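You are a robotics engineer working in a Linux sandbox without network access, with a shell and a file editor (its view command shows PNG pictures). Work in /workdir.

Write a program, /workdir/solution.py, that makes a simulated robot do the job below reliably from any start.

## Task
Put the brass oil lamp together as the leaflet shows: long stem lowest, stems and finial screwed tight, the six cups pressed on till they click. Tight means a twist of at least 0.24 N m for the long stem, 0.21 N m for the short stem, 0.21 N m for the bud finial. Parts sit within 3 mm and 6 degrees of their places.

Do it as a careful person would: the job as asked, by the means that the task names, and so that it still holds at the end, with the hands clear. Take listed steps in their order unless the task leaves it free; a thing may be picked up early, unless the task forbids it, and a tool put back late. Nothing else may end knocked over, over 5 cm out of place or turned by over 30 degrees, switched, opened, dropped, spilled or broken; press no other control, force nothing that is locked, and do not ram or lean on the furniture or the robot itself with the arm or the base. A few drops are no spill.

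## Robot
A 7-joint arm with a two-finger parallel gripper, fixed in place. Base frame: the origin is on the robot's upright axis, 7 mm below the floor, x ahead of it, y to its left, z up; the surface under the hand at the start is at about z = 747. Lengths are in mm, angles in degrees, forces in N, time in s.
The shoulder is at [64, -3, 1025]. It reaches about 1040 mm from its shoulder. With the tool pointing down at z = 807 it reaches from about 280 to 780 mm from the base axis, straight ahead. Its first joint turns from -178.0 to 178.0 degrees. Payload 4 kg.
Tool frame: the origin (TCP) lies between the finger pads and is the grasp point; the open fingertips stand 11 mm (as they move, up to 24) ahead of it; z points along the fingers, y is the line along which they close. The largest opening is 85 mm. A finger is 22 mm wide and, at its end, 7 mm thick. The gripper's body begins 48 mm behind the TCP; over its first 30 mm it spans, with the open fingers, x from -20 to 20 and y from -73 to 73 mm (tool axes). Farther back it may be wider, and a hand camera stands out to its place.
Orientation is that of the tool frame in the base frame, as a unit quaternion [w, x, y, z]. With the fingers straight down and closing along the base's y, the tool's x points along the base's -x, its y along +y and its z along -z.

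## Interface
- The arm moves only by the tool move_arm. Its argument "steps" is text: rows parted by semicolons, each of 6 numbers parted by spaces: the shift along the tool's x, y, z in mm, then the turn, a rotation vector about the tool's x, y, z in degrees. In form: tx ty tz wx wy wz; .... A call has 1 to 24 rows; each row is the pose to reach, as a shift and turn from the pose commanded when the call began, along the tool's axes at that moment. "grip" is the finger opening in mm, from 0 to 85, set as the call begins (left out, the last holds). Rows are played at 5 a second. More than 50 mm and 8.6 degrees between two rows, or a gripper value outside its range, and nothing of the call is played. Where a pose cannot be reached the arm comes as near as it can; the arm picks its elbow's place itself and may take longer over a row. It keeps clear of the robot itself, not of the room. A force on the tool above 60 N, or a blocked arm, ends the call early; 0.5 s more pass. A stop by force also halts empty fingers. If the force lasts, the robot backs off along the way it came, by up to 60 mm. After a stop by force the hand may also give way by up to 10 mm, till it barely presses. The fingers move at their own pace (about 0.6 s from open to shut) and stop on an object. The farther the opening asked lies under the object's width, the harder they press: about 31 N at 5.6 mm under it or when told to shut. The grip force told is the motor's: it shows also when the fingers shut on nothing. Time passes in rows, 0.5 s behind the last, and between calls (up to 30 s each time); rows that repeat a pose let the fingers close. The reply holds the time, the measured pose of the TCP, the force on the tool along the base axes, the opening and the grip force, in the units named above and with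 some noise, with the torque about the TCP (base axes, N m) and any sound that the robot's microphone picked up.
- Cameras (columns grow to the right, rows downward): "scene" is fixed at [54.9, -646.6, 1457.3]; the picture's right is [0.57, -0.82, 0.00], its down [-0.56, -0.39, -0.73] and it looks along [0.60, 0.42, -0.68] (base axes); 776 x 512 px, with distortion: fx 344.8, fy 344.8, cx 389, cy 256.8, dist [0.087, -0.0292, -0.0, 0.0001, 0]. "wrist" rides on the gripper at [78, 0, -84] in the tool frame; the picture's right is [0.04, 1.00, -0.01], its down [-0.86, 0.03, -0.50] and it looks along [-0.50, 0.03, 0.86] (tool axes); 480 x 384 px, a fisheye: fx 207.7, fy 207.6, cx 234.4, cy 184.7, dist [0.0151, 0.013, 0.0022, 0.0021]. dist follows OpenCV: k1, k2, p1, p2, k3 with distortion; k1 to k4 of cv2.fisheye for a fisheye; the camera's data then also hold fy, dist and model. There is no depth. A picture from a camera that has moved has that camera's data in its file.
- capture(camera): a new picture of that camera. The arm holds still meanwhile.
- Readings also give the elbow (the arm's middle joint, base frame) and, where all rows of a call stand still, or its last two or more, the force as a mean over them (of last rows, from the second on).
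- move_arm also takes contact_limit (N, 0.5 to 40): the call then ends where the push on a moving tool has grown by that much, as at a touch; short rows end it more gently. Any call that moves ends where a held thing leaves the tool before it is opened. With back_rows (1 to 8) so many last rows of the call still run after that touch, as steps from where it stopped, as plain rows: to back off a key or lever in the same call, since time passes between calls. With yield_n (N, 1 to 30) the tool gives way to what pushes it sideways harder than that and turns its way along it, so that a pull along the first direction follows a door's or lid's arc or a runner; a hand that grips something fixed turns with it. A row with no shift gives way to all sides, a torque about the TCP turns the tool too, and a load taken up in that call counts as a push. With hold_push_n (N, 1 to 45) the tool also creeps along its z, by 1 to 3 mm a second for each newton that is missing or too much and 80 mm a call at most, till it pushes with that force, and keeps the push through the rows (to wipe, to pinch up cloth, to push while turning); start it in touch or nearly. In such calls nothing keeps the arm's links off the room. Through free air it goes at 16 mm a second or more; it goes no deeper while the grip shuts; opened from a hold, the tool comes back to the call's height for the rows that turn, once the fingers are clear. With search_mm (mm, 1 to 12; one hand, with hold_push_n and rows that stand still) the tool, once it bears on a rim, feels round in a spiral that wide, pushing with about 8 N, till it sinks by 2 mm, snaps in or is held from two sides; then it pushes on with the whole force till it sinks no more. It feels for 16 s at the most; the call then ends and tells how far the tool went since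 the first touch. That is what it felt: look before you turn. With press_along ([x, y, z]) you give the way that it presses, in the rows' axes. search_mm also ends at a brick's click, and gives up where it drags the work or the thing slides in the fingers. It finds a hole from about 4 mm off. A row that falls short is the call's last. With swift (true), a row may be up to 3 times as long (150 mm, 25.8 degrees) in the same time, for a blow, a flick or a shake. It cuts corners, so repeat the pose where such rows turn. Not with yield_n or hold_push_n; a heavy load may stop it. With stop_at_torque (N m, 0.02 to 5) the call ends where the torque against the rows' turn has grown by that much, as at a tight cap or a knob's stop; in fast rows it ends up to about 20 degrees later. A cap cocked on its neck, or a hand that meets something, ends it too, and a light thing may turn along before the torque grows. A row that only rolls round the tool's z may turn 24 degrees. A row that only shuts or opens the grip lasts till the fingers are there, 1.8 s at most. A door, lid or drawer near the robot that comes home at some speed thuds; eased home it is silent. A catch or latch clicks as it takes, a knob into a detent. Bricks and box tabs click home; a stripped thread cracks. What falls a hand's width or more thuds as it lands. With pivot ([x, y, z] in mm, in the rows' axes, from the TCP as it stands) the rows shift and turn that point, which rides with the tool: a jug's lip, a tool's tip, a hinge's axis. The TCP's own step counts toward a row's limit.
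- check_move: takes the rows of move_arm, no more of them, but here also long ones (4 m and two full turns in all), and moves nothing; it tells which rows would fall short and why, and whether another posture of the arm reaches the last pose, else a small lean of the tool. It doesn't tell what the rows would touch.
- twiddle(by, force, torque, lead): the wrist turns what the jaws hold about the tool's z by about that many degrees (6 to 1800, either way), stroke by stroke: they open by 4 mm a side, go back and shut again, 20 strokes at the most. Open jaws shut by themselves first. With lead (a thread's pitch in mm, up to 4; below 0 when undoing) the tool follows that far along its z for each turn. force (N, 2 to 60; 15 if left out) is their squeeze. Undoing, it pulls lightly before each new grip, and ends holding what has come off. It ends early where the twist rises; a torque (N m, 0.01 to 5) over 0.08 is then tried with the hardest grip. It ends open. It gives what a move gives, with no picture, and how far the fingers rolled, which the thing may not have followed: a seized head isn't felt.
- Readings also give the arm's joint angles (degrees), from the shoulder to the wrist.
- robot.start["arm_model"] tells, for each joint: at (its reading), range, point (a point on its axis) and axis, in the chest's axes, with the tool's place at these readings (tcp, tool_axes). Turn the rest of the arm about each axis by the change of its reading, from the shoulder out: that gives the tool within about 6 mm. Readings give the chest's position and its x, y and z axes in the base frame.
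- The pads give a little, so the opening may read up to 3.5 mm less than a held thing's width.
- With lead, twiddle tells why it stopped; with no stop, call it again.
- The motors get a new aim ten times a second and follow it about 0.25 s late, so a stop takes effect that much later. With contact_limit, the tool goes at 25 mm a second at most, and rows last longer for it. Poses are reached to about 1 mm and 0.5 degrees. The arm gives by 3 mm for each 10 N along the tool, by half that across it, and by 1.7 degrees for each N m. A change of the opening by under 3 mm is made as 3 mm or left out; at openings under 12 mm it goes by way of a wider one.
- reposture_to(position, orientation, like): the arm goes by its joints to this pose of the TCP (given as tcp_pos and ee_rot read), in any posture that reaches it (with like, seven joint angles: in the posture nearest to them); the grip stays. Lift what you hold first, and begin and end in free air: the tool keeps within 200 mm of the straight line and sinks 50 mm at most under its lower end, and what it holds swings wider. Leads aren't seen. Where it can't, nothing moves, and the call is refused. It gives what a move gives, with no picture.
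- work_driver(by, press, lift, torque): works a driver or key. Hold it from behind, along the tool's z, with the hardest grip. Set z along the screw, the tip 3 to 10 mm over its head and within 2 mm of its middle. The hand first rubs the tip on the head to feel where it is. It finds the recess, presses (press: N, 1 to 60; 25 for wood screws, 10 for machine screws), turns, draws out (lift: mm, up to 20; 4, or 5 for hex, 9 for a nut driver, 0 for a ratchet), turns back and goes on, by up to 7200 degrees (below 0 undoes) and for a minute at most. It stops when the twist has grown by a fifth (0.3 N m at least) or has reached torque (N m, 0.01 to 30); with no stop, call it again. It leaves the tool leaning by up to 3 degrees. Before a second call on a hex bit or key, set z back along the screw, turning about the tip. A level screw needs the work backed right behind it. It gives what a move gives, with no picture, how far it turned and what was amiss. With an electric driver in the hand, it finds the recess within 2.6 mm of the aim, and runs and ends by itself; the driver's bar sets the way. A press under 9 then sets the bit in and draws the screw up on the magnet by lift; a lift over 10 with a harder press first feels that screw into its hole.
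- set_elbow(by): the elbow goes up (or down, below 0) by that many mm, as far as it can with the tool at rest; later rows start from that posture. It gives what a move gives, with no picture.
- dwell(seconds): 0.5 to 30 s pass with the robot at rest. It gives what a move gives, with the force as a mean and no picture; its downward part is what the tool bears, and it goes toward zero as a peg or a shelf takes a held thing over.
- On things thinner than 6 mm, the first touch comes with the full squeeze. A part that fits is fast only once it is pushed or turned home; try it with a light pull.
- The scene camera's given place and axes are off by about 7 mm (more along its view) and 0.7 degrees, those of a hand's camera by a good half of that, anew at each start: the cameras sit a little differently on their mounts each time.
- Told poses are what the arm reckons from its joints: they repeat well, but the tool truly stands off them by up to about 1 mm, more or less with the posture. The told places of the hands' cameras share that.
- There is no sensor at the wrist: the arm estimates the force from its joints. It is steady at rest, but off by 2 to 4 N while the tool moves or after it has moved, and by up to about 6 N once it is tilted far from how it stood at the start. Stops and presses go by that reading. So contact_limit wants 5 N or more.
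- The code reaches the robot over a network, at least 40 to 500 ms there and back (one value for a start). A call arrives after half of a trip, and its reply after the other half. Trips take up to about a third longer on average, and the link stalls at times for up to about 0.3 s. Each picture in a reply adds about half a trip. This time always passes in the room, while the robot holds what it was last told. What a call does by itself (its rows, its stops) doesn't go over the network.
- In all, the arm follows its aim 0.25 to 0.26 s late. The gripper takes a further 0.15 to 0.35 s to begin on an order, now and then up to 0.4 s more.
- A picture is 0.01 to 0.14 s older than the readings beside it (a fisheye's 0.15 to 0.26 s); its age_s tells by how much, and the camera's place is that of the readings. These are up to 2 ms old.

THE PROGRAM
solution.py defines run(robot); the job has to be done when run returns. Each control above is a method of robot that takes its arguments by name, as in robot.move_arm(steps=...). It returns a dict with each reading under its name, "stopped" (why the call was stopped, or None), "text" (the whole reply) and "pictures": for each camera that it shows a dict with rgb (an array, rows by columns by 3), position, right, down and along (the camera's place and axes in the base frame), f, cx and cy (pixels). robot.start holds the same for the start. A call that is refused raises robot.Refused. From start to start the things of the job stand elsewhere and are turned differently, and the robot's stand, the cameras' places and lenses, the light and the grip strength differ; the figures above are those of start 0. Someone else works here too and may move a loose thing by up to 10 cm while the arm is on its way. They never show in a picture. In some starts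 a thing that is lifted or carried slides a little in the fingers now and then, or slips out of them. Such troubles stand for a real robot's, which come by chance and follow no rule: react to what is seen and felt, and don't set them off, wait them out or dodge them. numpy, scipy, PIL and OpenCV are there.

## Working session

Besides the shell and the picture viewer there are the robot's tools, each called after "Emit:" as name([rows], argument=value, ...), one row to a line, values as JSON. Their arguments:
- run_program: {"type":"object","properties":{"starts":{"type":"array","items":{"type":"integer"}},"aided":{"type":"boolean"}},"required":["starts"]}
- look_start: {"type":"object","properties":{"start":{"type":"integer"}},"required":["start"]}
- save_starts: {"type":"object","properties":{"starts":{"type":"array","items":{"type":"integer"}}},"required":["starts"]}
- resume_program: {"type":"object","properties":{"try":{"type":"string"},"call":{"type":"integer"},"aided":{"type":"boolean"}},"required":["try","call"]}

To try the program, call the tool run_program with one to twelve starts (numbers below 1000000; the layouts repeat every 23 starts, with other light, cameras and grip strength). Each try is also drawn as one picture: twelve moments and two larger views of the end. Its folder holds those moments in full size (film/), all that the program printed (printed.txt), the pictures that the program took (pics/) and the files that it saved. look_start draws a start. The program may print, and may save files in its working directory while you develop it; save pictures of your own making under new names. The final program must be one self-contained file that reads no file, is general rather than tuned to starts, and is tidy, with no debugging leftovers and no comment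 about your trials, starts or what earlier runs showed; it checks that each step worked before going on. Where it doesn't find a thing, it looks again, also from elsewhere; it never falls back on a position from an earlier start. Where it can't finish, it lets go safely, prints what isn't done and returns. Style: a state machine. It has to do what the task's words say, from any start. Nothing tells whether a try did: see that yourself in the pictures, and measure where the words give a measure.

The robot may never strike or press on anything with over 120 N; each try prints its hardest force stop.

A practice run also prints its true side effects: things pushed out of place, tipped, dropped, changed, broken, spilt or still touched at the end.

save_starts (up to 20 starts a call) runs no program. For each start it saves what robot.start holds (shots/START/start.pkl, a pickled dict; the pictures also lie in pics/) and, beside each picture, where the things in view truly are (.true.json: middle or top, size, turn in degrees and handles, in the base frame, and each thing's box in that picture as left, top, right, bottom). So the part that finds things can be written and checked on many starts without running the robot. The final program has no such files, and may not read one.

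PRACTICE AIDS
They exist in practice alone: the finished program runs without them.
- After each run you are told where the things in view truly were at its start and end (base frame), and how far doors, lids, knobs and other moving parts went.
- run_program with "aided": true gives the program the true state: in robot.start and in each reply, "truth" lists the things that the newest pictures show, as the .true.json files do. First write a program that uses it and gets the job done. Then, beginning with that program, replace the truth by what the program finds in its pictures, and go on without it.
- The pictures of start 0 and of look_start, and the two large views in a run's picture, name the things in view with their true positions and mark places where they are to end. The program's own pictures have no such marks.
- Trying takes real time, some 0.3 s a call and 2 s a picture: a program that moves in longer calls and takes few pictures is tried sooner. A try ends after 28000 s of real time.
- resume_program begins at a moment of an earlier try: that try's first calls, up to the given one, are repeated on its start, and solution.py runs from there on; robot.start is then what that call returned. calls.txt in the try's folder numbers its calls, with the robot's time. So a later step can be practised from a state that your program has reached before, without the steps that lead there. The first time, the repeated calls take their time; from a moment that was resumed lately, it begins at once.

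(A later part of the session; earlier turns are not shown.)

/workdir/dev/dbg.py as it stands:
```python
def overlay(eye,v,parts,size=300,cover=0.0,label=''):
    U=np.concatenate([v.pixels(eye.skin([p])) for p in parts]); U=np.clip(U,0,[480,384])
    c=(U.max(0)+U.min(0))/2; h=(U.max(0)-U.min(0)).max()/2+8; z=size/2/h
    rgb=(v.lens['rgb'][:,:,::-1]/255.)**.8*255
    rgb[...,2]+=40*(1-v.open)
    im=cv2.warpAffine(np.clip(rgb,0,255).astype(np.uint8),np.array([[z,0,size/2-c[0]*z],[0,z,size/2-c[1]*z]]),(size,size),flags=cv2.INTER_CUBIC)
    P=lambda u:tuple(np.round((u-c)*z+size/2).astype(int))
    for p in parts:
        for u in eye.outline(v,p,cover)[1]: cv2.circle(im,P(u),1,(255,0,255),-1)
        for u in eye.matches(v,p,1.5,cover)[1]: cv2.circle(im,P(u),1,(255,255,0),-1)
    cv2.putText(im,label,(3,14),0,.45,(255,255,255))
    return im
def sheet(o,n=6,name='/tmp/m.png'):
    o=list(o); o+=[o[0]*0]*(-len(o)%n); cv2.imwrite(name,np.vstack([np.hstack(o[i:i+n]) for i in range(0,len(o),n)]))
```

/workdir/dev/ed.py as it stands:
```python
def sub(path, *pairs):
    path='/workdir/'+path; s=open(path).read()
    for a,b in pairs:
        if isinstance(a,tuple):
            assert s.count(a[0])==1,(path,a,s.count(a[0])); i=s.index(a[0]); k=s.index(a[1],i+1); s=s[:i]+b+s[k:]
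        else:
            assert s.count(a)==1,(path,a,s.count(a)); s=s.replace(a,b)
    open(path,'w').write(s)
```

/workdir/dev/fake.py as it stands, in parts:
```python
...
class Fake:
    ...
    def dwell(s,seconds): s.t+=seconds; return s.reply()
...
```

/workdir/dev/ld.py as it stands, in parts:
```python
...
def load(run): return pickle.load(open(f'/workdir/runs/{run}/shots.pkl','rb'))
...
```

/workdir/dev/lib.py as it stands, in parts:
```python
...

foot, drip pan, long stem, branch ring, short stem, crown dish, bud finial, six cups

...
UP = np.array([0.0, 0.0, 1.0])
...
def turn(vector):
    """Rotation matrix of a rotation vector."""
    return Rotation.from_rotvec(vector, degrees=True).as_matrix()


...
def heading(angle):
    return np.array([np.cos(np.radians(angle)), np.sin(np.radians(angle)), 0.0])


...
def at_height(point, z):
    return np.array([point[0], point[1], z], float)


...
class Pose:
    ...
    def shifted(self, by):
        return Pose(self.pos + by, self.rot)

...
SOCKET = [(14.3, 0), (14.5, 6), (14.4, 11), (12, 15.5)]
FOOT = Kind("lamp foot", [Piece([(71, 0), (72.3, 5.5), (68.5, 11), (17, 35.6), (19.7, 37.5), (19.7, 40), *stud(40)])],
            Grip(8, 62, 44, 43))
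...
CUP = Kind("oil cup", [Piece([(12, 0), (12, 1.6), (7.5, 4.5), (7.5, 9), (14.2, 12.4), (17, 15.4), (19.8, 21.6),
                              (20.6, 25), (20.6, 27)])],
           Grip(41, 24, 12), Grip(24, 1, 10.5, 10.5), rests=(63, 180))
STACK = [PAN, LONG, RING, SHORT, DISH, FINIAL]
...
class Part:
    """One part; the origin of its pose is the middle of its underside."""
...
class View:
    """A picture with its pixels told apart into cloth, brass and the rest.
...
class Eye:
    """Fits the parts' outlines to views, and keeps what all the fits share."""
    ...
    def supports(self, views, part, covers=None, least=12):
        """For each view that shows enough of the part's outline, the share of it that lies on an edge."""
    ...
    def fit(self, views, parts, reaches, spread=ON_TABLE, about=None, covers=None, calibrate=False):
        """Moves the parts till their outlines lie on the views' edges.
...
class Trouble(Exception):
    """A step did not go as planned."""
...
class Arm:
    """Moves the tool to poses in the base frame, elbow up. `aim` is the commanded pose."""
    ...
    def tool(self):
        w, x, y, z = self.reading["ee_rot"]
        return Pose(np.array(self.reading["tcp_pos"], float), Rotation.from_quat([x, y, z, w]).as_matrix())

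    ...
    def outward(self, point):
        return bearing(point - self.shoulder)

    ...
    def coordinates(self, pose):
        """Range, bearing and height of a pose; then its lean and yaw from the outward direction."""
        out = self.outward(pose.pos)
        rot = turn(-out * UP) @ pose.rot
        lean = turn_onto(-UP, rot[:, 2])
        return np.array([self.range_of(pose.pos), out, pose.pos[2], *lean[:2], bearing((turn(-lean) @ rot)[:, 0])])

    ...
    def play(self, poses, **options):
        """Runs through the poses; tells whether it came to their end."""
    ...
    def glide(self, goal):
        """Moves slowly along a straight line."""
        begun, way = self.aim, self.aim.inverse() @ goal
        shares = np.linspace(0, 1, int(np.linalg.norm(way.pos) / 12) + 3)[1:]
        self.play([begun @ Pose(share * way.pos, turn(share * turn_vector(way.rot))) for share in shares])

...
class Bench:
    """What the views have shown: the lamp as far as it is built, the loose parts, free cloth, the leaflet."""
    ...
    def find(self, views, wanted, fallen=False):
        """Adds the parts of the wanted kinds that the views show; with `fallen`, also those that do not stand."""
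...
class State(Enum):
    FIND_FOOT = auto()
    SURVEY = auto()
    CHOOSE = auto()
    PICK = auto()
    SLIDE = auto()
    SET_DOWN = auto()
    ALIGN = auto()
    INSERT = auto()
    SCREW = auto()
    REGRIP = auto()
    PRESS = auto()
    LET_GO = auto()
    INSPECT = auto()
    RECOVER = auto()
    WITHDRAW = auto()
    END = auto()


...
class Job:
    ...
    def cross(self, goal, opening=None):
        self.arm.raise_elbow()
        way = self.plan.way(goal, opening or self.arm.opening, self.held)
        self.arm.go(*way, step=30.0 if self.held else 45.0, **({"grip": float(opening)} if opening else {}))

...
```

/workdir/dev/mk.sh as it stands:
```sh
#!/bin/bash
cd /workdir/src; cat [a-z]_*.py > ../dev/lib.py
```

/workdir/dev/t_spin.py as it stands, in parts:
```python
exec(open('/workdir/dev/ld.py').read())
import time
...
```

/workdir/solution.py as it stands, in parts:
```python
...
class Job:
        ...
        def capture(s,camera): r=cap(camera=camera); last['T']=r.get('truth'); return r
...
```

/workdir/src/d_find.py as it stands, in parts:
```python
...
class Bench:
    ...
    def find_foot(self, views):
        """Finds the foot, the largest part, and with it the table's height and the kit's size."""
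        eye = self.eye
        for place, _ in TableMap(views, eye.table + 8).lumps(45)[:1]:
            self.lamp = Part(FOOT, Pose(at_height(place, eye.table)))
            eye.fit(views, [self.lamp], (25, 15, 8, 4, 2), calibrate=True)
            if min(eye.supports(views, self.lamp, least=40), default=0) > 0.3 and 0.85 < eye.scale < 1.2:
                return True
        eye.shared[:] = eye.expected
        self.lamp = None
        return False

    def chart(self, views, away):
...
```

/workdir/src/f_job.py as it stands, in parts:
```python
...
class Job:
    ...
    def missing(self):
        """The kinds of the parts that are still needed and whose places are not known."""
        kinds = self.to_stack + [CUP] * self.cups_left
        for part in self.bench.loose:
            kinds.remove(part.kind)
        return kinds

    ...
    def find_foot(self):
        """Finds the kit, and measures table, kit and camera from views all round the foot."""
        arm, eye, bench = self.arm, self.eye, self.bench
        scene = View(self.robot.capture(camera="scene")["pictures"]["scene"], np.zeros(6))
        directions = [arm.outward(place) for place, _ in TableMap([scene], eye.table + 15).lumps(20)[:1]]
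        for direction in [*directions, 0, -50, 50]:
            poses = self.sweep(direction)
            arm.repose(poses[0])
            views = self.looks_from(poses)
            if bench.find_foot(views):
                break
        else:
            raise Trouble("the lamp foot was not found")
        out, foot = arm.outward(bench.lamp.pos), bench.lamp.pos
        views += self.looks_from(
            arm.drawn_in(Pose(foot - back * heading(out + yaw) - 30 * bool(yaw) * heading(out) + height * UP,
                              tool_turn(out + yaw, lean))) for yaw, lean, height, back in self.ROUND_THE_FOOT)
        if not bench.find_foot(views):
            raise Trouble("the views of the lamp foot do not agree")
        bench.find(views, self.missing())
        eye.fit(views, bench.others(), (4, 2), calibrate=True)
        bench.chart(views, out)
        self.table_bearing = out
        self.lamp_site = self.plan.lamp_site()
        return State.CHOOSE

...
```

```bash
cd /workdir; cat src/b_vision.py; cat dev/ld.py
```

```text
# --------------------------------------------------------------------------- pictures

BRASS_LEVEL = 0.45


def sample(image, pixels):
    pixels = np.clip(pixels, -99, 9999).astype(np.float32)
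    return cv2.remap(image, pixels[..., 0], pixels[..., 1], cv2.INTER_LINEAR)


def fill_hull(mask, pixels):
    corners = np.round(np.clip(pixels.reshape(-1, 2), -3000, 3000) * 8).astype(np.int32)
    cv2.fillConvexPoly(mask, cv2.convexHull(corners), 1, shift=3)


def large_patches(mask, width, area):
    """The patches of the mask that are at least that wide and that large."""
    opened = cv2.morphologyEx(mask.astype(np.uint8), cv2.MORPH_OPEN, np.ones((width, width)))
    _, labels, stats, _ = cv2.connectedComponentsWithStats(opened)
    return (labels > 0) & (stats[labels, cv2.CC_STAT_AREA] >= area)


class View:
    """A picture with its pixels told apart into cloth, brass and the rest.

    `seat` (shift and turn in the camera's axes) corrects the camera's told place; the views of
    one camera share it.
    """

    def __init__(self, picture, seat, tool=None, opening=85.0):
        self.lens, self.seat, self.tool = picture, seat, tool
        axes = np.array([picture["right"], picture["down"], picture["along"]]).T
        self.told = Pose(np.array(picture["position"], float), Rotation.from_matrix(axes).as_matrix())
        rgb = picture["rgb"].astype(np.float32)
        cloth_colour = self.cloth_colour(rgb)
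        self.tint = rgb / cloth_colour
        smooth = cv2.GaussianBlur(self.tint, (0, 0), 0.6)
        yellow = (smooth[..., 0] - smooth[..., 2]) / (smooth.mean(2) + 0.1)
        yellow[cv2.blur(rgb.max(2), (5, 5)) < 7] = 0
        light = smooth[..., 0] * cloth_colour[0]
        pale = light / max(1.9 * cloth_colour[0], 110)
        self.paper = large_patches((pale > 1) & (yellow < BRASS_LEVEL), 7, 2500).astype(np.float32)
        flat_glare = np.clip(light / max(2.6 * cloth_colour[0], 170) - 1 + BRASS_LEVEL, 0, 1)
        rim_glare = np.minimum((light - 130) / 100, cv2.morphologyEx(light, cv2.MORPH_TOPHAT, np.ones((11, 11))) / 90)
        glare = np.maximum(rim_glare, flat_glare * (1 - cv2.dilate(self.paper, np.ones((5, 5)))))
        self.brass = cv2.morphologyEx(np.maximum(yellow, glare), cv2.MORPH_CLOSE, np.ones((3, 3)))
        red, green, blue = cv2.split(cv2.GaussianBlur(self.tint, (0, 0), 1.0) + 0.03)
        self.cloth = ((green > 0.44 * (red + blue)) & (np.abs(yellow) < 0.3) & (light < 170)
                      & (green > 0.2)).astype(np.float32)
        self.open = np.zeros(rgb.shape[:2], np.float32)
        self.open[2:-2, 2:-2] = 1
        if tool is not None:
            rows, columns = np.indices(self.open.shape)
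            self.open[np.hypot(columns - picture["cx"], rows - picture["cy"]) > 225] = 0
            self.open[self.hand_mask(opening) > 0] = 0

    @staticmethod
    def cloth_colour(rgb):
        colours = cv2.blur(rgb, (5, 5))[::4, ::4].reshape(-1, 3) + 1
        lit = (colours[:, 1] > 22) & (colours[:, 2] > 0.5 * colours[:, 1]) & (colours[:, 0] < 1.7 * colours[:, 2])
        colours = colours[lit] if lit.any() else colours
        greenness = np.log(colours) @ [-0.75, 1, -0.25]
        top = np.percentile(greenness, 95)
        return np.median(colours[greenness >= top - 0.4 * abs(top)], axis=0)

    def hand_mask(self, opening):
        mask = np.zeros(self.open.shape, np.uint8)
        for corners in box_corners(hand_boxes(opening)[:7]):
            fill_hull(mask, self.pixels(self.tool.to_outer(corners)))
        margin = 5 if self.seat.any() else 21
        return cv2.dilate(mask, np.ones((margin, margin)))

    def camera(self):
        return self.told @ Pose(self.seat[:3], turn(self.seat[3:]))

    def pixels(self, points):
        lens, k = self.lens, self.lens["dist"]
        seen = self.camera().to_inner(points)
        aside = np.hypot(seen[..., 0], seen[..., 1]) + 1e-9
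        angle = np.arctan2(aside, seen[..., 2])
        if lens["model"] == "fisheye":
            spread = angle * np.polyval([k[3], k[2], k[1], k[0], 1], np.minimum(angle, 1.3) ** 2)
        else:
            slope = np.tan(np.minimum(angle, 1.5))
            spread = slope * np.polyval([k[4], k[1], k[0], 1], np.minimum(slope, 1.6) ** 2)
        return seen[..., :2] * (spread / aside)[..., None] * [lens["f"], lens["fy"]] + [lens["cx"], lens["cy"]]

    def pixels_per_mm(self, point):
        return self.lens["f"] / np.linalg.norm(point - self.told.pos)

    def edges(self, pixels, normals, reach):
        """Along each normal, the nearest place within reach where brass ends; nan for none."""
        rows, side = np.arange(len(pixels)), 8
        steps = np.arange(-reach - 2, reach + 2.01, 0.25)
        brass = sample(self.brass, pixels[:, None] + normals[:, None] * steps[:, None])
        ends = ((brass[:, side:-side] >= BRASS_LEVEL) & (brass[:, side + 1:1 - side] < BRASS_LEVEL)
                & (brass[:, :-2 * side] > BRASS_LEVEL) & (brass[:, 2 * side:] < 0.33))
        nearest = np.argmin(np.where(ends, np.abs(steps[side:-side]), np.inf), axis=1)
        rough = steps[nearest + side]
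        steps = np.arange(-2.5, 2.51, 0.25)
        line = pixels[:, None] + normals[:, None] * (rough[:, None] + steps)[..., None]
        tint = sample(self.tint, line)
        inner, outer = tint[:, 1:4].mean(1), tint[:, -3:].mean(1)
        glaring = tint[:, :8, 2].max(1) > 1.3 * outer[:, 2] + 0.2
        contrast = np.where(glaring[:, None], [1, 1, 0], [1, 0, -1])
        share = np.einsum("ijk,ik->ij", tint - (inner + outer)[:, None] / 2, contrast)
        halves = (share[:, :-1] > 0) & (share[:, 1:] <= 0)
        half = np.argmin(np.where(halves, np.abs(steps[:-1] + 0.3), np.inf), axis=1)
        fine = steps[half] + 0.25 * share[rows, half] / (share[rows, half] - share[rows, half + 1] + 1e-9)
        good = ends[rows, nearest] & halves[rows, half] & (sample(self.open, line).min(1) > 0.99)
        return np.where(good, rough + fine, np.nan)

    def dark_dot(self, pixel, radius, reach):
        """The middle of a hole of that radius in brass, within reach of the pixel, or None."""
        half = int(1.8 * radius + reach + 2)
        grid = np.stack(np.meshgrid(*[np.arange(-half, half + 0.1, 0.5)] * 2), -1)
        light = sample(self.tint.mean(2), pixel + grid)
        darkness = np.where(np.linalg.norm(grid, axis=2) <= reach, cv2.GaussianBlur(light, (0, 0), radius), np.inf)
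        middle = grid.reshape(-1, 2)[np.argmin(darkness)]
        for _ in range(3):
            away = np.linalg.norm(grid - middle, axis=2) / radius
            core, collar = np.median(light[away < 0.5]), np.percentile(light[(away > 1.4) & (away < 1.8)], 15)
            if core > 0.6 * collar or sample(self.open, pixel + grid)[away < 1.5].min() < 0.99:
                return None
            weight = np.clip(2 - 3 * (light - core) / (collar - core + 1e-6), 0, 1) * (away < 1.5)
            middle = (grid * weight[..., None]).sum((0, 1)) / weight.sum()
        return pixel + middle


class Eye:
    """Fits the parts' outlines to views, and keeps what all the fits share."""

    SHARED_SPREAD = np.array([4, 4, 8, 0.4, 0.4, 0.4, 25, 0.1, 0.5])
    ON_TABLE, PROPPED = (30, 30, 0, 0, 0, 20), (30, 30, 15, 15, 15, 20)

    def __init__(self, table_guess):
        self.shared = np.array([0, 0, 0, 0, 0, 0, table_guess, 1, 0], float)
        self.expected = self.shared.copy()

    seat = property(lambda self: self.shared[:6])
    table = property(lambda self: self.shared[6])
    scale = property(lambda self: self.shared[7])
    bloom = property(lambda self: self.shared[8])

    def points(self, part, local):
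        return part.pose.to_outer(self.scale * np.asarray(local))

    def skin(self, parts):
        return np.concatenate([np.zeros((0, 3))] + [self.points(part, part.kind.skin) for part in parts])

    def top(self, part):
        return self.points(part, part.kind.height * UP)

    def middle(self, part):
        return self.points(part, part.kind.height / 2 * UP)

    def mask(self, view, parts):
        mask = np.zeros(view.open.shape, np.uint8)
        for part in parts:
            for piece in part.kind.pieces:
                hoops = view.pixels(self.points(part, piece.hoops[1:-1]))
                for k in range(len(hoops) - 1):
                    fill_hull(mask, hoops[k:k + 2])
        return mask.astype(np.float32)

    def outline(self, view, part, others=0.0):
        """The part's outline where it is clear of the hand and of the mask `others`."""
        eye = part.pose.to_inner(view.camera().pos) / self.scale
        local, tangents, outward = map(np.concatenate, zip(*(piece.contour(eye) for piece in part.kind.pieces)))
        pixels, ahead, out = view.pixels(self.points(part, [local, local + 0.1 * tangents, local + 0.1 * outward]))
        normals = unit((ahead - pixels)[:, ::-1] * [1, -1])
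        normals *= np.sign(((out - pixels) * normals).sum(1))[:, None]
        beside = pixels[:, None] + normals[:, None] * np.array([[1.6], [3.0]])
        clear = sample(view.open * (1 - np.maximum(self.mask(view, [part]), others)), beside).min(1) > 0.5
        return local[clear], pixels[clear], normals[clear]

    def supports(self, views, part, covers=None, least=12):
        """For each view that shows enough of the part's outline, the share of it that lies on an edge."""
        shares = []
        for view, cover in zip(views, covers or [0.0] * len(views)):
            _, pixels, normals = self.outline(view, part, cover)
            if len(pixels) >= least:
                reach = 1.3 + (0.4 + part.kind.scallop) * view.pixels_per_mm(part.pos)
                shares.append(np.mean(np.abs(view.edges(pixels, normals, reach + 1) - self.bloom) < reach))
        return shares

    def support(self, views, part, covers=None):
        return float(np.mean(self.supports(views, part, covers) or 0))

    def absent(self, view, part, share=0.6):
        """Tells whether the view shows cloth in over that share of the part's place."""
        inside = cv2.erode(self.mask(view, [part]), np.ones((3, 3))) * view.open
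        bare = view.cloth * (view.brass < BRASS_LEVEL)
        return inside.sum() > 60 and (inside * bare).sum() > share * inside.sum()

    def matches(self, view, part, reach_mm, cover):
        """Model points, the pixels they are seen at, normals, spreads, and which are edges."""
        zoom = view.pixels_per_mm(self.middle(part))
        reach = max(1.5, (reach_mm + part.kind.scallop) * zoom)
        local, pixels, normals = self.outline(view, part, cover)
        found = view.edges(pixels, normals, reach) if len(pixels) else np.zeros(0)
        good = np.isfinite(found)
        spread = np.hypot(0.5, 1.5 * part.kind.scallop * zoom) * max(1.0, good.sum() / 60) ** 0.5
        rows = np.c_[local, pixels + normals * found[:, None], normals, np.full((len(found), 2), [spread, 1])][good]
        if part.kind.hole and zoom > 0.9 and part.tilt < 60:
            dot = view.dark_dot(view.pixels(self.top(part)), 4 * zoom, min(reach, 7 * zoom))
            if dot is not None:
                rows = np.r_[rows, [[0, 0, part.kind.height, *dot, *axis, 0.1, 0] for axis in np.eye(2)]]
        return rows[:, :3], rows[:, 3:5], rows[:, 5:7], rows[:, 7], rows[:, 8], reach

    def fit(self, views, parts, reaches, spread=ON_TABLE, about=None, covers=None, calibrate=False):
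        """Moves the parts till their outlines lie on the views' edges.

        `spread` tells how far a part may shift and turn, in the axes and about the origin of the
        pose `about`; with `calibrate` the shared values move too.
        """
        begun, table = [part.pose for part in parts], self.table
        spreads = np.r_[self.SHARED_SPREAD * calibrate, np.tile(spread, len(parts))]
        slots = range(9, len(spreads), 6)
        for slot, part in zip(slots, parts):
            spreads[slot + 5] *= part.kind.spokes or 30 < part.tilt < 150
        expected = np.r_[self.expected, np.zeros(len(spreads) - 9)]
        values, free = np.r_[self.shared, expected[9:]], np.nonzero(spreads)[0]

        def apply(values):
            self.shared[:] = values[:9]
            for part, pose, slot in zip(parts, begun, slots):
                pivot = about or Pose(pose.to_outer(part.kind.height / 2 * UP))
                motion = pivot @ Pose(values[slot:slot + 3], turn(values[slot + 3:slot + 6])) @ pivot.inverse()
                part.pose = (motion @ pose).shifted((self.table - table) * UP)

        def misses(view, part, local, seen, normals, spread, is_edge, reach):
            return ((seen - view.pixels(self.points(part, local))) * normals).sum(1) - self.bloom * is_edge

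        for reach in reaches:
            pairs = [(slot, (view, part, *self.matches(view, part, reach, cover)))
                     for view, cover in zip(views, covers or [0.0] * len(views)) for slot, part in zip(slots, parts)]
            pairs = [(slot, pair) for slot, pair in pairs if len(pair[2]) >= 2]
            if not pairs:
                return
            before = [misses(*pair) for _, pair in pairs]
            slopes = []
            for index in free:
                apply(values + 1e-3 * (np.arange(len(values)) == index))
                slopes.append(np.concatenate([
                    (misses(*pair) - miss) * 1e3 if index < 9 or slot <= index < slot + 6 else 0 * miss
                    for (slot, pair), miss in zip(pairs, before)]))
            slopes, miss, change = np.array(slopes).T, np.concatenate(before), np.zeros(len(free))
            noise = np.concatenate([pair[5] for _, pair in pairs])
            soft = np.concatenate([np.maximum(pair[5], pair[7] / 2.5) for _, pair in pairs])
            for _ in range(6):
                weights = 1 / noise ** 2 / (1 + ((miss + slopes @ change) / soft) ** 2)
                change = -np.linalg.solve(slopes.T * weights @ slopes + np.diag(spreads[free] ** -2.0),
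                                          slopes.T @ (weights * miss) + (values - expected)[free] / spreads[free] ** 2)
            values[free] += change
            apply(values)


class TableMap:
    """The views laid over each other on a level plane: where there is cloth, brass or paper."""

    CELL, HALF = 2.5, 1150.0

    def __init__(self, views, height, covers=None):
        ticks = np.arange(-self.HALF, self.HALF, self.CELL)
        self.grid = np.stack([*np.meshgrid(ticks, ticks, indexing="ij"), np.full((len(ticks),) * 2, height)], -1)
        total = 0.0
        for view, cover in zip(views, covers or [0.0] * len(views)):
            seen = view.open * (1 - cover)
            layers = [seen, seen * view.cloth, seen * (view.brass > BRASS_LEVEL), seen * view.paper]
            total = total + sample(np.dstack(layers).astype(np.float32), view.pixels(self.grid))
        seen, cloth, brass, paper = cv2.split(total)
        self.cloth = self.largest(ndimage.binary_opening(cloth > np.maximum(0.6, 0.15 * seen), iterations=2))
        self.table = np.zeros(self.cloth.shape, np.uint8)
        if self.cloth.any():
            fill_hull(self.table, np.argwhere(self.cloth)[:, ::-1])
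        self.table = ndimage.binary_erosion(self.table, iterations=5)
        self.paper = ndimage.binary_fill_holes(large_patches((paper > 0.5) & (cloth < 0.5) & self.table, 7, 1500))
        self.brass = np.where(self.table & ~self.paper, brass / np.maximum(seen, 0.8), 0).astype(np.float32)
        self.brass *= np.clip(1 - cloth / np.maximum(seen, 1), 0, 1)

    @staticmethod
    def largest(mask):
        labels, count = ndimage.label(mask)
        return labels == np.argmax(np.bincount(labels.ravel())[1:]) + 1 if count else mask

    def cells(self, points):
        cells = np.round((np.asarray(points)[..., :2] + self.HALF) / self.CELL).astype(int)
        return tuple(np.moveaxis(np.clip(cells, 0, len(self.grid) - 1), -1, 0))

    def depth(self, mask):
        return cv2.distanceTransform(mask.astype(np.uint8), cv2.DIST_L2, 5) * self.CELL

    def lumps(self, least):
        """Middles and radii of the lumps of brass, the thickest first."""
        depth = cv2.GaussianBlur(self.depth(ndimage.binary_fill_holes(self.brass > 0.5)), (0, 0), 1.0)
        peaks = (depth == ndimage.maximum_filter(depth, 7)) & (depth > least)
        return sorted(zip(self.grid[peaks], depth[peaks]), key=lambda lump: -lump[1])

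    def best_star(self, scale):
        """The place and turn at which the branch ring's six arms match best."""
        best = (-np.inf, None, None)
        for angle in range(0, 60, 5):
            pattern = np.zeros((81, 81), np.float32)
            for offset, sign in ((0, 1), (30, -1)):
                arms = polar(scale * np.arange(28, 76, 2.0)[:, None], 0, np.radians(np.arange(0, 360, 60) + angle + offset))
                np.add.at(pattern, tuple(np.round(arms[..., :2].reshape(-1, 2).T / self.CELL).astype(int) + 40), sign)
            score = cv2.filter2D(self.brass, -1, cv2.GaussianBlur(pattern, (0, 0), 1.0))
            if score.max() > best[0]:
                best = (score.max(), self.grid.reshape(-1, 3)[score.argmax()], angle)
        return best[1:]



import pickle,sys
exec(open('/workdir/dev/lib.py').read()); exec(open('/workdir/dev/dbg.py').read())
np.set_printoptions(precision=1, suppress=True, linewidth=200)
K={k.name:k for k in STACK+[FOOT,CUP]}
def load(run): return pickle.load(open(f'/workdir/runs/{run}/shots.pkl','rb'))
def scene(s):
    eye=Eye(745.); eye.shared[:]=s['shared']; b=Bench(eye)
    v=View(dict(s['lens'],rgb=cv2.imdecode(s['png'],1)),eye.seat,Pose(*s['tool']),s['opening'])
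    b.loose=[Part(K[n],Pose(*p)) for n,p in s['loose']]
    if s['lamp']: b.lamp=Part(FOOT if len(s['lamp'][1])==1 else Kind('lamp',[Piece(a,Pose(*p)) for a,p in s['lamp'][1]],FOOT.grip,spokes=s['lamp'][2]),Pose(*s['lamp'][0]))
    return eye,b,v
```

```bash
cd /workdir; nproc; ls runs/*/shots.pkl | wc -l; cat > dev/ff.py <<'E'
exec(open('/workdir/dev/ld.py').read())
import glob,os
from multiprocessing import Pool
def one(run):
    try: S=[s for s in load(run)[:14] if s['state']=='FIND_FOOT']
    except Exception as e: return run+' x'
    if len(S)<14: return run+' short'
    T={}
    for s in S:
        for t in s.get('T') or []: T[t['name']]=t['centre']
    if 'drip pan' not in T: return run+' no truth'
    out=run
    for name in ('lamp foot','drip pan'):
        eye=Eye(745.); b=Bench(eye)
        V=[View(dict(s['lens'],rgb=cv2.imdecode(s['png'],1)),eye.seat,Pose(*s['tool']),s['opening']) for s in S]
        for vs in (V[:6],V):
            b.lamp=Part(FOOT,Pose(at_height(np.array(T[name],float),eye.table)))
            eye.fit(vs,[b.lamp],(25,15,8,4,2),calibrate=True)
            su=eye.supports(vs,b.lamp,least=40) or [0]
            out+=' | %s min %.2f med %.2f sc %.2f'%(name[:4],min(su),np.median(su),eye.scale)
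        b.find(V,STACK+[CUP]*6); out+=' found %d'%len(b.loose)
    return out
runs={}
for p in sorted(glob.glob('/workdir/runs/*/shots.pkl')):
    r=p.split('/')[-2]; runs[r.split('_')[1]+('b' if r.startswith('045') else '')]=r
with Pool(os.cpu_count()) as P:
    for o in P.imap(one,sorted(runs.values())): print(o,flush=True)
E
OMP_NUM_THREADS=1 timeout 560 python3 dev/ff.py
```

```text
2
81
004_start5 x
005_start4 x
006_start21 x
007_start0 x
007_start12 x
007_start16 x
007_start2 x
007_start22 x
008_start10 x
008_start11 x
008_start20 x
019_start7 x
020_start17 | lamp min 0.98 med 1.00 sc 0.95 | lamp min 0.96 med 0.99 sc 0.95 found 12 | drip min 0.58 med 0.98 sc 0.75 | drip min 0.52 med 0.97 sc 0.76 found 3
020_start6 | lamp min 0.93 med 1.00 sc 1.01 | lamp min 0.95 med 1.00 sc 1.00 found 12 | drip min 0.66 med 0.83 sc 0.81 | drip min 0.66 med 0.80 sc 0.80 found 1
026_start26 | lamp min 0.91 med 0.98 sc 1.05 | lamp min 0.90 med 1.00 sc 1.05 found 12 | drip min 1.00 med 1.00 sc 0.85 | drip min 0.85 med 0.99 sc 0.82 found 2
026_start30 | lamp min 0.98 med 1.00 sc 1.05 | lamp min 0.98 med 1.00 sc 1.03 found 12 | drip min 0.98 med 0.99 sc 0.84 | drip min 0.65 med 0.98 sc 0.83 found 2
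026_start8 | lamp min 0.92 med 0.99 sc 1.11 | lamp min 0.97 med 1.00 sc 1.08 found 12 | drip min 0.97 med 0.98 sc 0.86 | drip min 0.64 med 0.98 sc 0.86 found 1
027_start29 | lamp min 0.99 med 1.00 sc 1.00 | lamp min 0.97 med 1.00 sc 1.00 found 12 | drip min 0.69 med 0.84 sc 0.80 | drip min 0.64 med 0.95 sc 0.79 found 1
027_start43 | lamp min 0.97 med 1.00 sc 1.07 | lamp min 0.97 med 1.00 sc 1.07 found 12 | drip min 0.93 med 1.00 sc 0.84 | drip min 0.90 med 0.98 sc 0.82 found 3
028_start46 | lamp min 0.98 med 1.00 sc 0.95 | lamp min 0.93 med 1.00 sc 0.95 found 12 | drip min 0.75 med 1.00 sc 0.77 | drip min 0.68 med 1.00 sc 0.76 found 3
028_start47 | lamp min 0.99 med 1.00 sc 1.03 | lamp min 1.00 med 1.00 sc 1.02 found 12 | drip min 0.98 med 1.00 sc 0.81 | drip min 0.90 med 0.98 sc 0.78 found 2
028_start48 | lamp min 0.99 med 1.00 sc 0.96 | lamp min 1.00 med 1.00 sc 0.94 found 12 | drip min 1.00 med 1.00 sc 0.76 | drip min 0.97 med 1.00 sc 0.75 found 2
028_start50 | lamp min 0.15 med 0.40 sc 0.94 | lamp min 0.01 med 0.17 sc 1.05 found 3 | drip min 0.64 med 0.98 sc 0.84 | drip min 0.63 med 0.96 sc 0.83 found 1
028_start51 | lamp min 0.99 med 1.00 sc 1.09 | lamp min 0.99 med 1.00 sc 1.09 found 12 | drip min 0.97 med 0.98 sc 0.86 | drip min 0.71 med 0.94 sc 0.86 found 1
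029_start33 | lamp min 1.00 med 1.00 sc 1.06 | lamp min 1.00 med 1.00 sc 1.04 found 12 | drip min 0.94 med 1.00 sc 0.85 | drip min 0.62 med 0.91 sc 0.84 found 1
032_start57 | lamp min 0.96 med 1.00 sc 1.00 | lamp min 0.96 med 1.00 sc 0.99 found 12 | drip min 0.85 med 0.99 sc 0.80 | drip min 0.67 med 0.98 sc 0.80 found 2
032_start58 | lamp min 1.00 med 1.00 sc 1.02 | lamp min 0.97 med 1.00 sc 1.01 found 12 | drip min 0.65 med 0.98 sc 0.82 | drip min 0.67 med 0.99 sc 0.80 found 2
032_start59 | lamp min 1.00 med 1.00 sc 1.07 | lamp min 0.98 med 1.00 sc 1.06 found 12 | drip min 1.00 med 1.00 sc 0.85 | drip min 0.87 med 0.95 sc 0.80 found 2
033_start60 | lamp min 1.00 med 1.00 sc 1.00 | lamp min 0.00 med 0.50 sc 1.00 found 12 | drip min 0.61 med 0.92 sc 0.81 | drip min 0.61 med 0.98 sc 0.78 found 2
033_start61 | lamp min 1.00 med 1.00 sc 0.97 | lamp min 0.98 med 1.00 sc 0.96 found 12 | drip min 1.00 med 1.00 sc 0.77 | drip min 0.68 med 0.87 sc 0.77 found 1
034_start62 | lamp min 0.98 med 0.99 sc 1.02 | lamp min 0.95 med 1.00 sc 1.01 found 12 | drip min 0.73 med 1.00 sc 0.79 | drip min 0.58 med 0.97 sc 0.79 found 1
034_start64 | lamp min 1.00 med 1.00 sc 0.99 | lamp min 0.99 med 1.00 sc 0.98 found 12 | drip min 0.97 med 0.98 sc 0.79 | drip min 0.93 med 0.96 sc 0.78 found 1
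034_start67 | lamp min 0.99 med 1.00 sc 1.05 | lamp min 0.98 med 1.00 sc 1.03 found 12 | drip min 0.65 med 0.99 sc 0.85 | drip min 0.65 med 0.90 sc 0.82 found 1
041_start65 | lamp min 0.98 med 0.99 sc 1.07 | lamp min 0.98 med 1.00 sc 1.07 found 12 | drip min 1.00 med 1.00 sc 0.86 | drip min 0.63 med 1.00 sc 0.86 found 1
041_start68 | lamp min 0.95 med 0.99 sc 1.07 | lamp min 0.93 med 1.00 sc 1.07 found 12 | drip min 0.57 med 1.00 sc 0.85 | drip min 0.52 med 1.00 sc 0.84 found 1
042_start71 | lamp min 0.98 med 1.00 sc 0.95 | lamp min 0.96 med 1.00 sc 0.94 found 12 | drip min 0.56 med 1.00 sc 0.76 | drip min 0.54 med 0.99 sc 0.74 found 2
042_start72 | lamp min 0.98 med 0.99 sc 1.06 | lamp min 0.98 med 1.00 sc 1.05 found 12 | drip min 0.76 med 0.99 sc 0.84 | drip min 0.73 med 0.97 sc 0.82 found 1
042_start74 | lamp min 0.97 med 0.99 sc 1.09 | lamp min 0.95 med 1.00 sc 1.08 found 12 | drip min 0.97 med 0.98 sc 0.87 | drip min 0.70 med 0.95 sc 0.85 found 1
042_start75 | lamp min 1.00 med 1.00 sc 1.02 | lamp min 1.00 med 1.00 sc 1.00 found 12 | drip min 0.69 med 0.84 sc 0.81 | drip min 0.64 med 0.72 sc 0.80 found 1
042_start76 | lamp min 0.95 med 0.99 sc 1.04 | lamp min 0.95 med 1.00 sc 1.03 found 12 | drip min 0.97 med 1.00 sc 0.83 | drip min 0.65 med 0.99 sc 0.82 found 1
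042_start78 | lamp min 0.98 med 1.00 sc 1.02 | lamp min 0.99 med 1.00 sc 1.00 found 12 | drip min 1.00 med 1.00 sc 0.80 | drip min 0.99 med 1.00 sc 0.78 found 1
044_start55 | lamp min 1.00 med 1.00 sc 1.01 | lamp min 0.98 med 1.00 sc 1.00 found 12 | drip min 1.00 med 1.00 sc 0.80 | drip min 0.89 med 1.00 sc 0.78 found 2
044_start70 | lamp min 0.98 med 1.00 sc 1.04 | lamp min 0.98 med 1.00 sc 1.02 found 12 | drip min 0.98 med 0.99 sc 0.80 | drip min 0.61 med 0.96 sc 0.78 found 2
044_start73 | lamp min 1.00 med 1.00 sc 1.04 | lamp min 0.98 med 1.00 sc 1.04 found 12 | drip min 0.90 med 0.99 sc 0.84 | drip min 0.78 med 0.99 sc 0.84 found 1
044_start77 | lamp min 0.99 med 1.00 sc 1.11 | lamp min 0.99 med 1.00 sc 1.08 found 12 | drip min 0.98 med 0.99 sc 0.86 | drip min 0.98 med 1.00 sc 0.87 found 1
044_start79 | lamp min 0.96 med 1.00 sc 1.05 | lamp min 0.97 med 1.00 sc 1.04 found 12 | drip min 0.66 med 1.00 sc 0.84 | drip min 0.66 med 0.68 sc 0.83 found 2
044_start80 | lamp min 1.00 med 1.00 sc 1.01 | lamp min 0.97 med 1.00 sc 0.99 found 12 | drip min 0.98 med 0.99 sc 0.81 | drip min 0.60 med 0.99 sc 0.81 found 1
045_start70 | lamp min 0.98 med 1.00 sc 1.05 | lamp min 0.97 med 1.00 sc 1.02 found 12 | drip min 1.00 med 1.00 sc 0.81 | drip min 0.55 med 0.93 sc 0.78 found 2
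045_start73 | lamp min 0.98 med 1.00 sc 1.04 | lamp min 0.98 med 1.00 sc 1.04 found 12 | drip min 0.97 med 1.00 sc 0.84 | drip min 0.91 med 0.98 sc 0.84 found 1
045_start77 | lamp min 0.99 med 1.00 sc 1.11 | lamp min 0.00 med 1.00 sc 1.08 found 12 | drip min 0.98 med 0.99 sc 0.86 | drip min 0.98 med 0.99 sc 0.87 found 1
```

```bash
cd /workdir; python3 - <<'E'
exec(open('dev/ed.py').read())
sub('src/d_find.py',("""0.85 < eye.scale < 1.2:
                return True
        eye.shared[:] = eye.expected
        self.lamp = None
        return False
""","""0.88 < eye.scale < 1.2:
                return True
        self.clear()
        return False

    def clear(self):
        self.eye.shared[:] = self.eye.expected
        self.lamp, self.loose = None, []
"""))
sub('src/f_job.py',("""        if not bench.find_foot(views):
            raise Trouble("the views of the lamp foot do not agree")
        bench.find(views, self.missing())
""","""        if bench.find_foot(views):
            bench.find(views, self.missing())
        if len(bench.loose) < 2 * len(self.missing()):
            bench.clear()
            raise Trouble("the views of the kit do not agree")
"""))
E
sed -n 44,62p runs/045_start73/calls.txt | cut -c1-150; ls runs/043_start73; cat runs/043_start73/printed.txt | head -30
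```

```text
44 74.4 s move_arm
45 75.7 s move_arm
46 78.9 s move_arm
47 79.0 s capture
48 80.0 s move_arm
49 82.2 s move_arm
50 83.8 s move_arm
51 83.9 s capture
52 85.3 s move_arm
53 88.6 s move_arm
54 89.4 s move_arm
55 91.5 s move_arm
56 92.3 s move_arm
57 95.3 s move_arm
58 95.5 s capture
59 97.2 s move_arm
60 97.3 s capture
61 99.8 s move_arm
62 100.0 s capture
calls.txt
film
film.png
printed.txt
solution.py
start [611.1  26.2 810.4  -0.2  -0.2   0. ] [ 2.2 -0.2  0.7] [0.13, 0.31, -0.31] 7.5 None
2 [611.1  26.2 810.4  -0.2  -0.2   0. ] [ 3.3  0.2 -3.7] [0.04, 0.2, -0.06] 7.5 None
4 [611.2  26.2 810.4  -0.2  -0.2   0. ] [ 3.6  0.6 -9.3] [0.15, 0.3, 0.04] 7.5 None
6 [611.2  26.2 810.4  -0.1  -0.2   0. ] [  3.8   0.8 -13.5] [0.05, 0.18, -0.15] 7.5 None
8 [611.2  26.2 810.4  -0.1  -0.2  -0.1] [  4.8   1.4 -16.6] [0.37, 0.27, -0.28] 7.5 None
10 [611.2  26.2 810.4  -0.1  -0.2  -0.1] [  5.9   2.  -19.6] [0.15, 0.13, -0.05] 7.5 None
12 [611.2  26.2 810.4  -0.1  -0.2  -0.1] [  6.9   2.6 -20.5] [0.42, 0.2, -0.15] 7.5 None
14 [611.2  26.2 810.4  -0.1  -0.1  -0.1] [  8.    3.2 -21.2] [0.19, 0.02, -0.09] 7.5 None
16 [611.2  26.2 810.4  -0.1  -0.1  -0.1] [  9.    3.8 -21.5] [0.31, 0.03, -0.04] 7.5 None
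18 [611.2  26.2 810.4  -0.2  -0.1   0. ] [ 10.1   4.4 -22.1] [0.22, -0.06, -0.14] 7.5 None
20 [611.2  26.2 810.4  -0.2  -0.1   0. ] [ 11.2   5.  -22.7] [0.33, -0.1, -0.26] 7.5 None
10 [611.2  26.2 810.4  -0.2  -0.1   0. ] [  8.1   3.2 -20. ] [0.17, 0.34, -0.3] 7.5 None
0 [611.2  26.2 810.4  -0.2  -0.1  -0.1] [3.3 0.9 0.3] [0.27, 0.37, -0.24] 7.5 None
```

View /workdir/runs/045_start73/film.png

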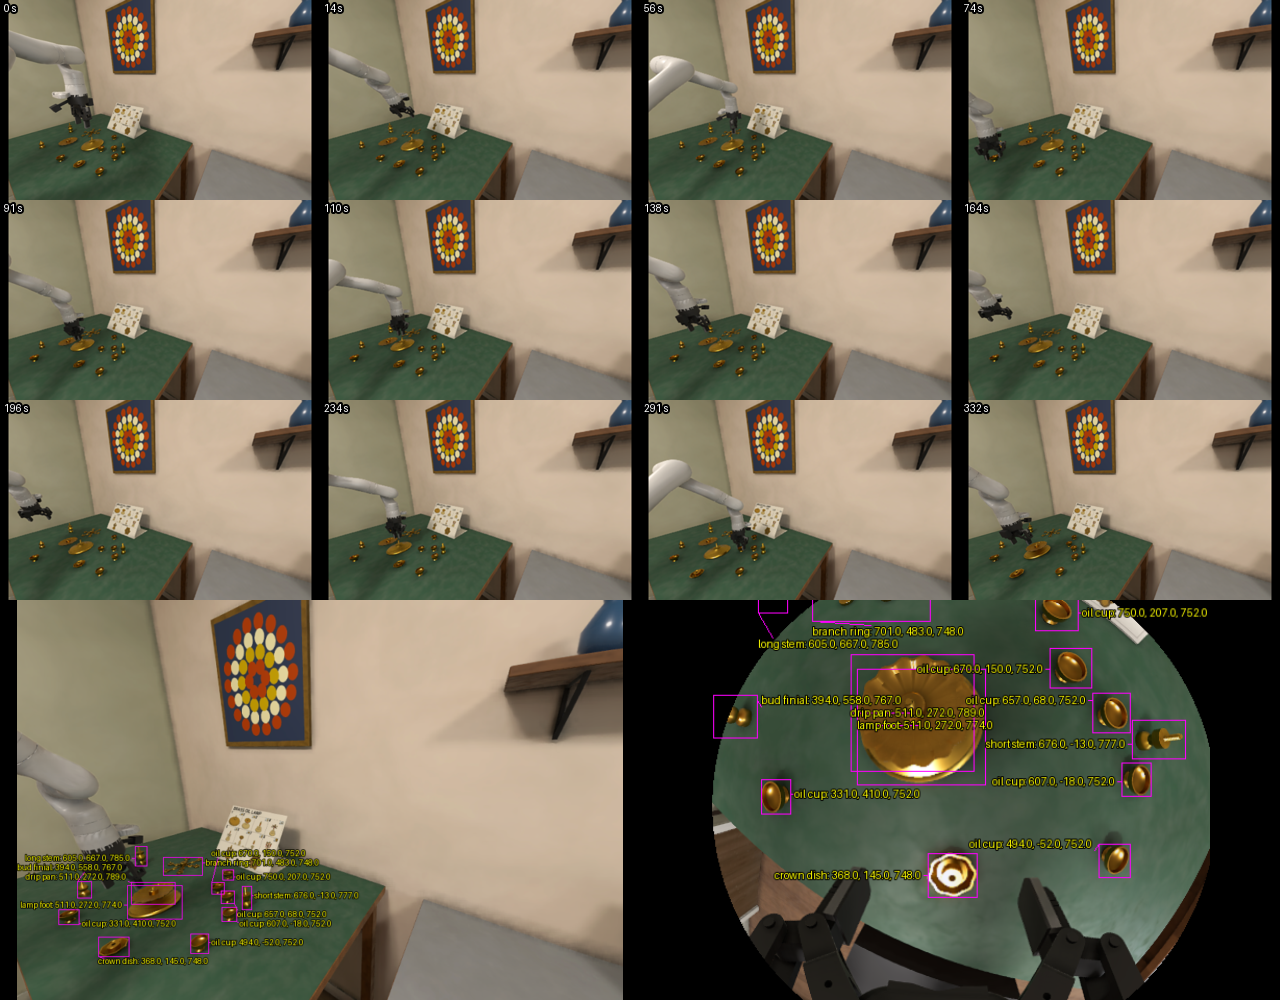

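```bash
cd /workdir; bash dev/mk.sh; cat dev/lib.py > solution.py; cat >> solution.py <<'E'
np.set_printoptions(precision=1, suppress=True, linewidth=200)
def run(robot):
    import pickle
    class P: pass
    a=Arm.__new__(Arm); a.robot=robot; a.reading=robot.dwell(seconds=0.5); a.shoulder=np.array([60,-3,1025.]); a.aim=a.tool; a.clicked=False
    def st(l):
        T=[(t['centre'],t['tilt']) for t in robot.capture(camera='wrist')['truth'] if t['name']=='lamp foot']
        print(l,a.coordinates(a.tool),(turn(-a.outward(a.tool.pos)*UP)@a.force),a.reading['ft_torque'],a.opening,T)
    b=a.aim; o=heading(a.outward(b.pos)); st('start')
    a.play([b.shifted(10*UP)]*2); st('lift')
    for d in range(4,60,4):
        try: a.play([b.shifted(10*UP-d*o)]*2)
        except Trouble as e: print(e); break
        st(d)
E
```

```text
(no output)
```

Emit:
resume_program(try="045_start73", call=51, aided=true)

```text
start 73: the program ran to its end; ended at 104 s after 32 calls; force stops 0; side effects: oil foot is still touched; picture: runs/046_start73/film.png
truly, at the start (base frame, mm): lamp foot middle [608.0, 270.0, 774.0], turned -88.0 degrees; drip pan middle [526.0, 484.0, 748.0], turned -78.0 degrees; branch ring middle [701.0, 483.0, 748.0], turned -67.0 degrees; crown dish middle [463.0, 121.0, 748.0], turned -47.0 degrees; long stem middle [605.0, 667.0, 785.0], turned -87.0 degrees; short stem middle [676.0, -13.0, 777.0], turned -79.0 degrees; bud finial middle [394.0, 558.0, 767.0], turned -89.0 degrees; oil cup middle [419.0, 268.0, 752.0], turned -106.0 degrees; oil cup middle [750.0, 207.0, 752.0], turned -95.0 degrees; oil cup middle [494.0, -52.0, 752.0], turned -131.0 degrees; oil cup middle [606.0, 142.0, 752.0], turned -89.0 degrees;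 oil cup middle [657.0, 68.0, 752.0], turned -93.0 degrees; oil cup middle [607.0, -18.0, 752.0], turned -94.0 degrees
truly, at the end (base frame, mm): lamp foot middle [598.0, 255.0, 788.0], turned -95.0 degrees; drip pan middle [526.0, 484.0, 748.0], turned -78.0 degrees; branch ring middle [701.0, 483.0, 748.0], turned -67.0 degrees; crown dish middle [463.0, 121.0, 748.0], turned -47.0 degrees; long stem middle [605.0, 667.0, 785.0], turned -87.0 degrees; short stem middle [676.0, -13.0, 777.0], turned -79.0 degrees; bud finial middle [394.0, 558.0, 767.0], turned -89.0 degrees; oil cup middle [331.0, 410.0, 752.0], turned -88.0 degrees; oil cup middle [750.0, 207.0, 752.0], turned -95.0 degrees; oil cup middle [494.0, -52.0, 752.0], turned -131.0 degrees; oil cup middle [606.0, 142.0, 752.0], turned -89.0 degrees; oil cup middle [657.0, 68.0, 752.0], turned -93.0 degrees; oil cup middle [607.0, -18.0, 752.0], turned -94.0 degrees; leaflet middle [923.0, 259.0, 862.0], turned -89.0 degrees
start [611.4  26.5 810.6  -0.1   0.1  -0.3] [ 0.7 -0.1  2. ] [0.41, 0.26, -0.18] 7.5 [([608.0, 270.0, 774.0], 0)]
lift [611.4  26.5 810.6  -0.1   0.1  -0.3] [  6.7  -0.3 -13.5] [0.27, -0.08, -0.1] 7.5 [([608.0, 270.0, 774.0], 0)]
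4 [611.4  26.5 810.6  -0.1   0.   -0.3] [ 15.    0.1 -15.7] [0.41, 0.19, -0.09] 7.5 [([608.0, 270.0, 774.0], 0)]
8 [610.5  26.5 811.3  -0.1  -0.8  -0.4] [ 21.7   1.2 -18.4] [0.2, -0.04, -0.18] 7.5 [([608.0, 269.0, 774.0], 1)]
12 [608.1  26.4 812.7  -0.   -1.2  -0.5] [ 24.1  -0.7 -18.4] [0.24, -0.13, -0.13] 7.5 [([606.0, 268.0, 776.0], 2)]
16 [605.2  26.3 814.1  -0.2  -1.4  -0.4] [ 25.4  -0.7 -17. ] [0.13, -0.02, -0.1] 7.5 [([604.0, 267.0, 777.0], 3)]
20 [603.2  26.3 815.   -0.2  -1.7  -0.5] [ 26.2  -1.  -15.7] [0.35, -0.07, -0.21] 7.5 [([603.0, 265.0, 778.0], 4)]
24 [600.6  26.2 816.8  -0.3  -2.1  -0.5] [ 28.7  -1.3 -15.1] [0.21, -0.3, -0.29] 7.5 [([602.0, 264.0, 780.0], 5)]
28 [598.4  26.1 818.9  -0.4  -2.5  -0.4] [ 30.4  -2.2 -11.8] [0.19, -0.18, -0.13] 7.5 [([601.0, 262.0, 782.0], 7)]
32 [597.3  26.1 819.8  -0.4  -3.1  -0.3] [ 31.4  -1.6 -11.4] [0.05, -0.18, -0.13] 7.5 [([600.0, 262.0, 783.0], 8)]
36 [596.5  26.1 820.4  -0.4  -3.6  -0.3] [ 30.9  -2.6 -10. ] [0.39, -0.12, -0.24] 7.5 [([600.0, 261.0, 784.0], 9)]
40 [595.3  26.1 821.1  -0.5  -4.1  -0.3] [ 29.3  -3.1 -10.8] [0.58, -0.42, -0.25] 7.5 [([600.0, 260.0, 784.0], 9)]
44 [593.8  25.9 822.3  -0.7  -4.4  -0.1] [31.  -3.1 -9.3] [0.25, -0.35, -0.17] 7.5 [([599.0, 258.0, 785.0], 10)]
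48 [592.2  25.8 822.9  -0.8  -5.   -0.1] [ 30.9  -3.5 -10.2] [0.2, -0.34, -0.38] 7.5 [([599.0, 257.0, 786.0], 11)]
52 [590.7  25.7 823.8  -0.9  -5.3   0.1] [31.4 -3.7 -7.8] [0.05, -0.28, -0.37] 7.5 [([598.0, 255.0, 787.0], 12)]
56 [589.4  25.7 824.4  -1.1  -6.    0. ] [31.1 -3.4 -7.5] [0.15, -0.33, -0.09] 7.5 [([598.0, 255.0, 788.0], 12)]
```

```bash
cd /workdir; grep -n "^FOOT" -A4 dev/lib.py; cat dev/lib.py > solution.py; cat >> solution.py <<'E'
np.set_printoptions(precision=1, suppress=True, linewidth=200)
def run(robot):
    a=Arm.__new__(Arm); a.robot=robot; a.reading=robot.dwell(seconds=0.5); a.shoulder=np.array([60,-3,1025.]); a.aim=a.tool; a.clicked=False
    def st(l):
        T=[(t['centre'],t['tilt'],t['yaw']) for t in robot.capture(camera='wrist')['truth'] if t['name']=='lamp foot']
        print(l,a.coordinates(a.tool),(turn(-a.outward(a.tool.pos)*UP)@a.force),a.reading['ft_torque'],a.opening,T)
    b=a.aim; o=heading(a.outward(b.pos)); n=np.cross(UP,-o); st('start'); R=FOOT.radius*1.04
    a.play([b.shifted(13*UP)]*2); st('lift')
    a.play([b.shifted(13*UP+8*n),b.shifted(13*UP+16*n)]); st('side')
    for d in range(10,121,10):
        try: a.play([Pose(b.pos+13*UP+16*n-d*o,turn(np.degrees(d/R)*UP)@b.rot)])
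        except Trouble as e: print(e); break
        st(d)
    a.glide(a.aim.shifted(-13*UP-16*n)); st('down')
E
```

```text
188:FOOT = Kind("lamp foot", [Piece([(71, 0), (72.3, 5.5), (68.5, 11), (17, 35.6), (19.7, 37.5), (19.7, 40), *stud(40)])],
189-            Grip(8, 62, 44, 43))
190-PAN = Kind("drip pan", [Piece([(40, 0), (55, 6.8), (55, 8.8), (40, 2.5), (12.5, 2.5), (12.5, 18)])],
191-           Grip(25, 16, 4.5, 4), hole=True, scallop=1.7)
192-LONG = Kind("long stem", [Piece([*SOCKET, (9.7, 19.5), (10.6, 21.5), (14.3, 26.3), (16, 32), (16.5, 36), (15, 41.6),
```

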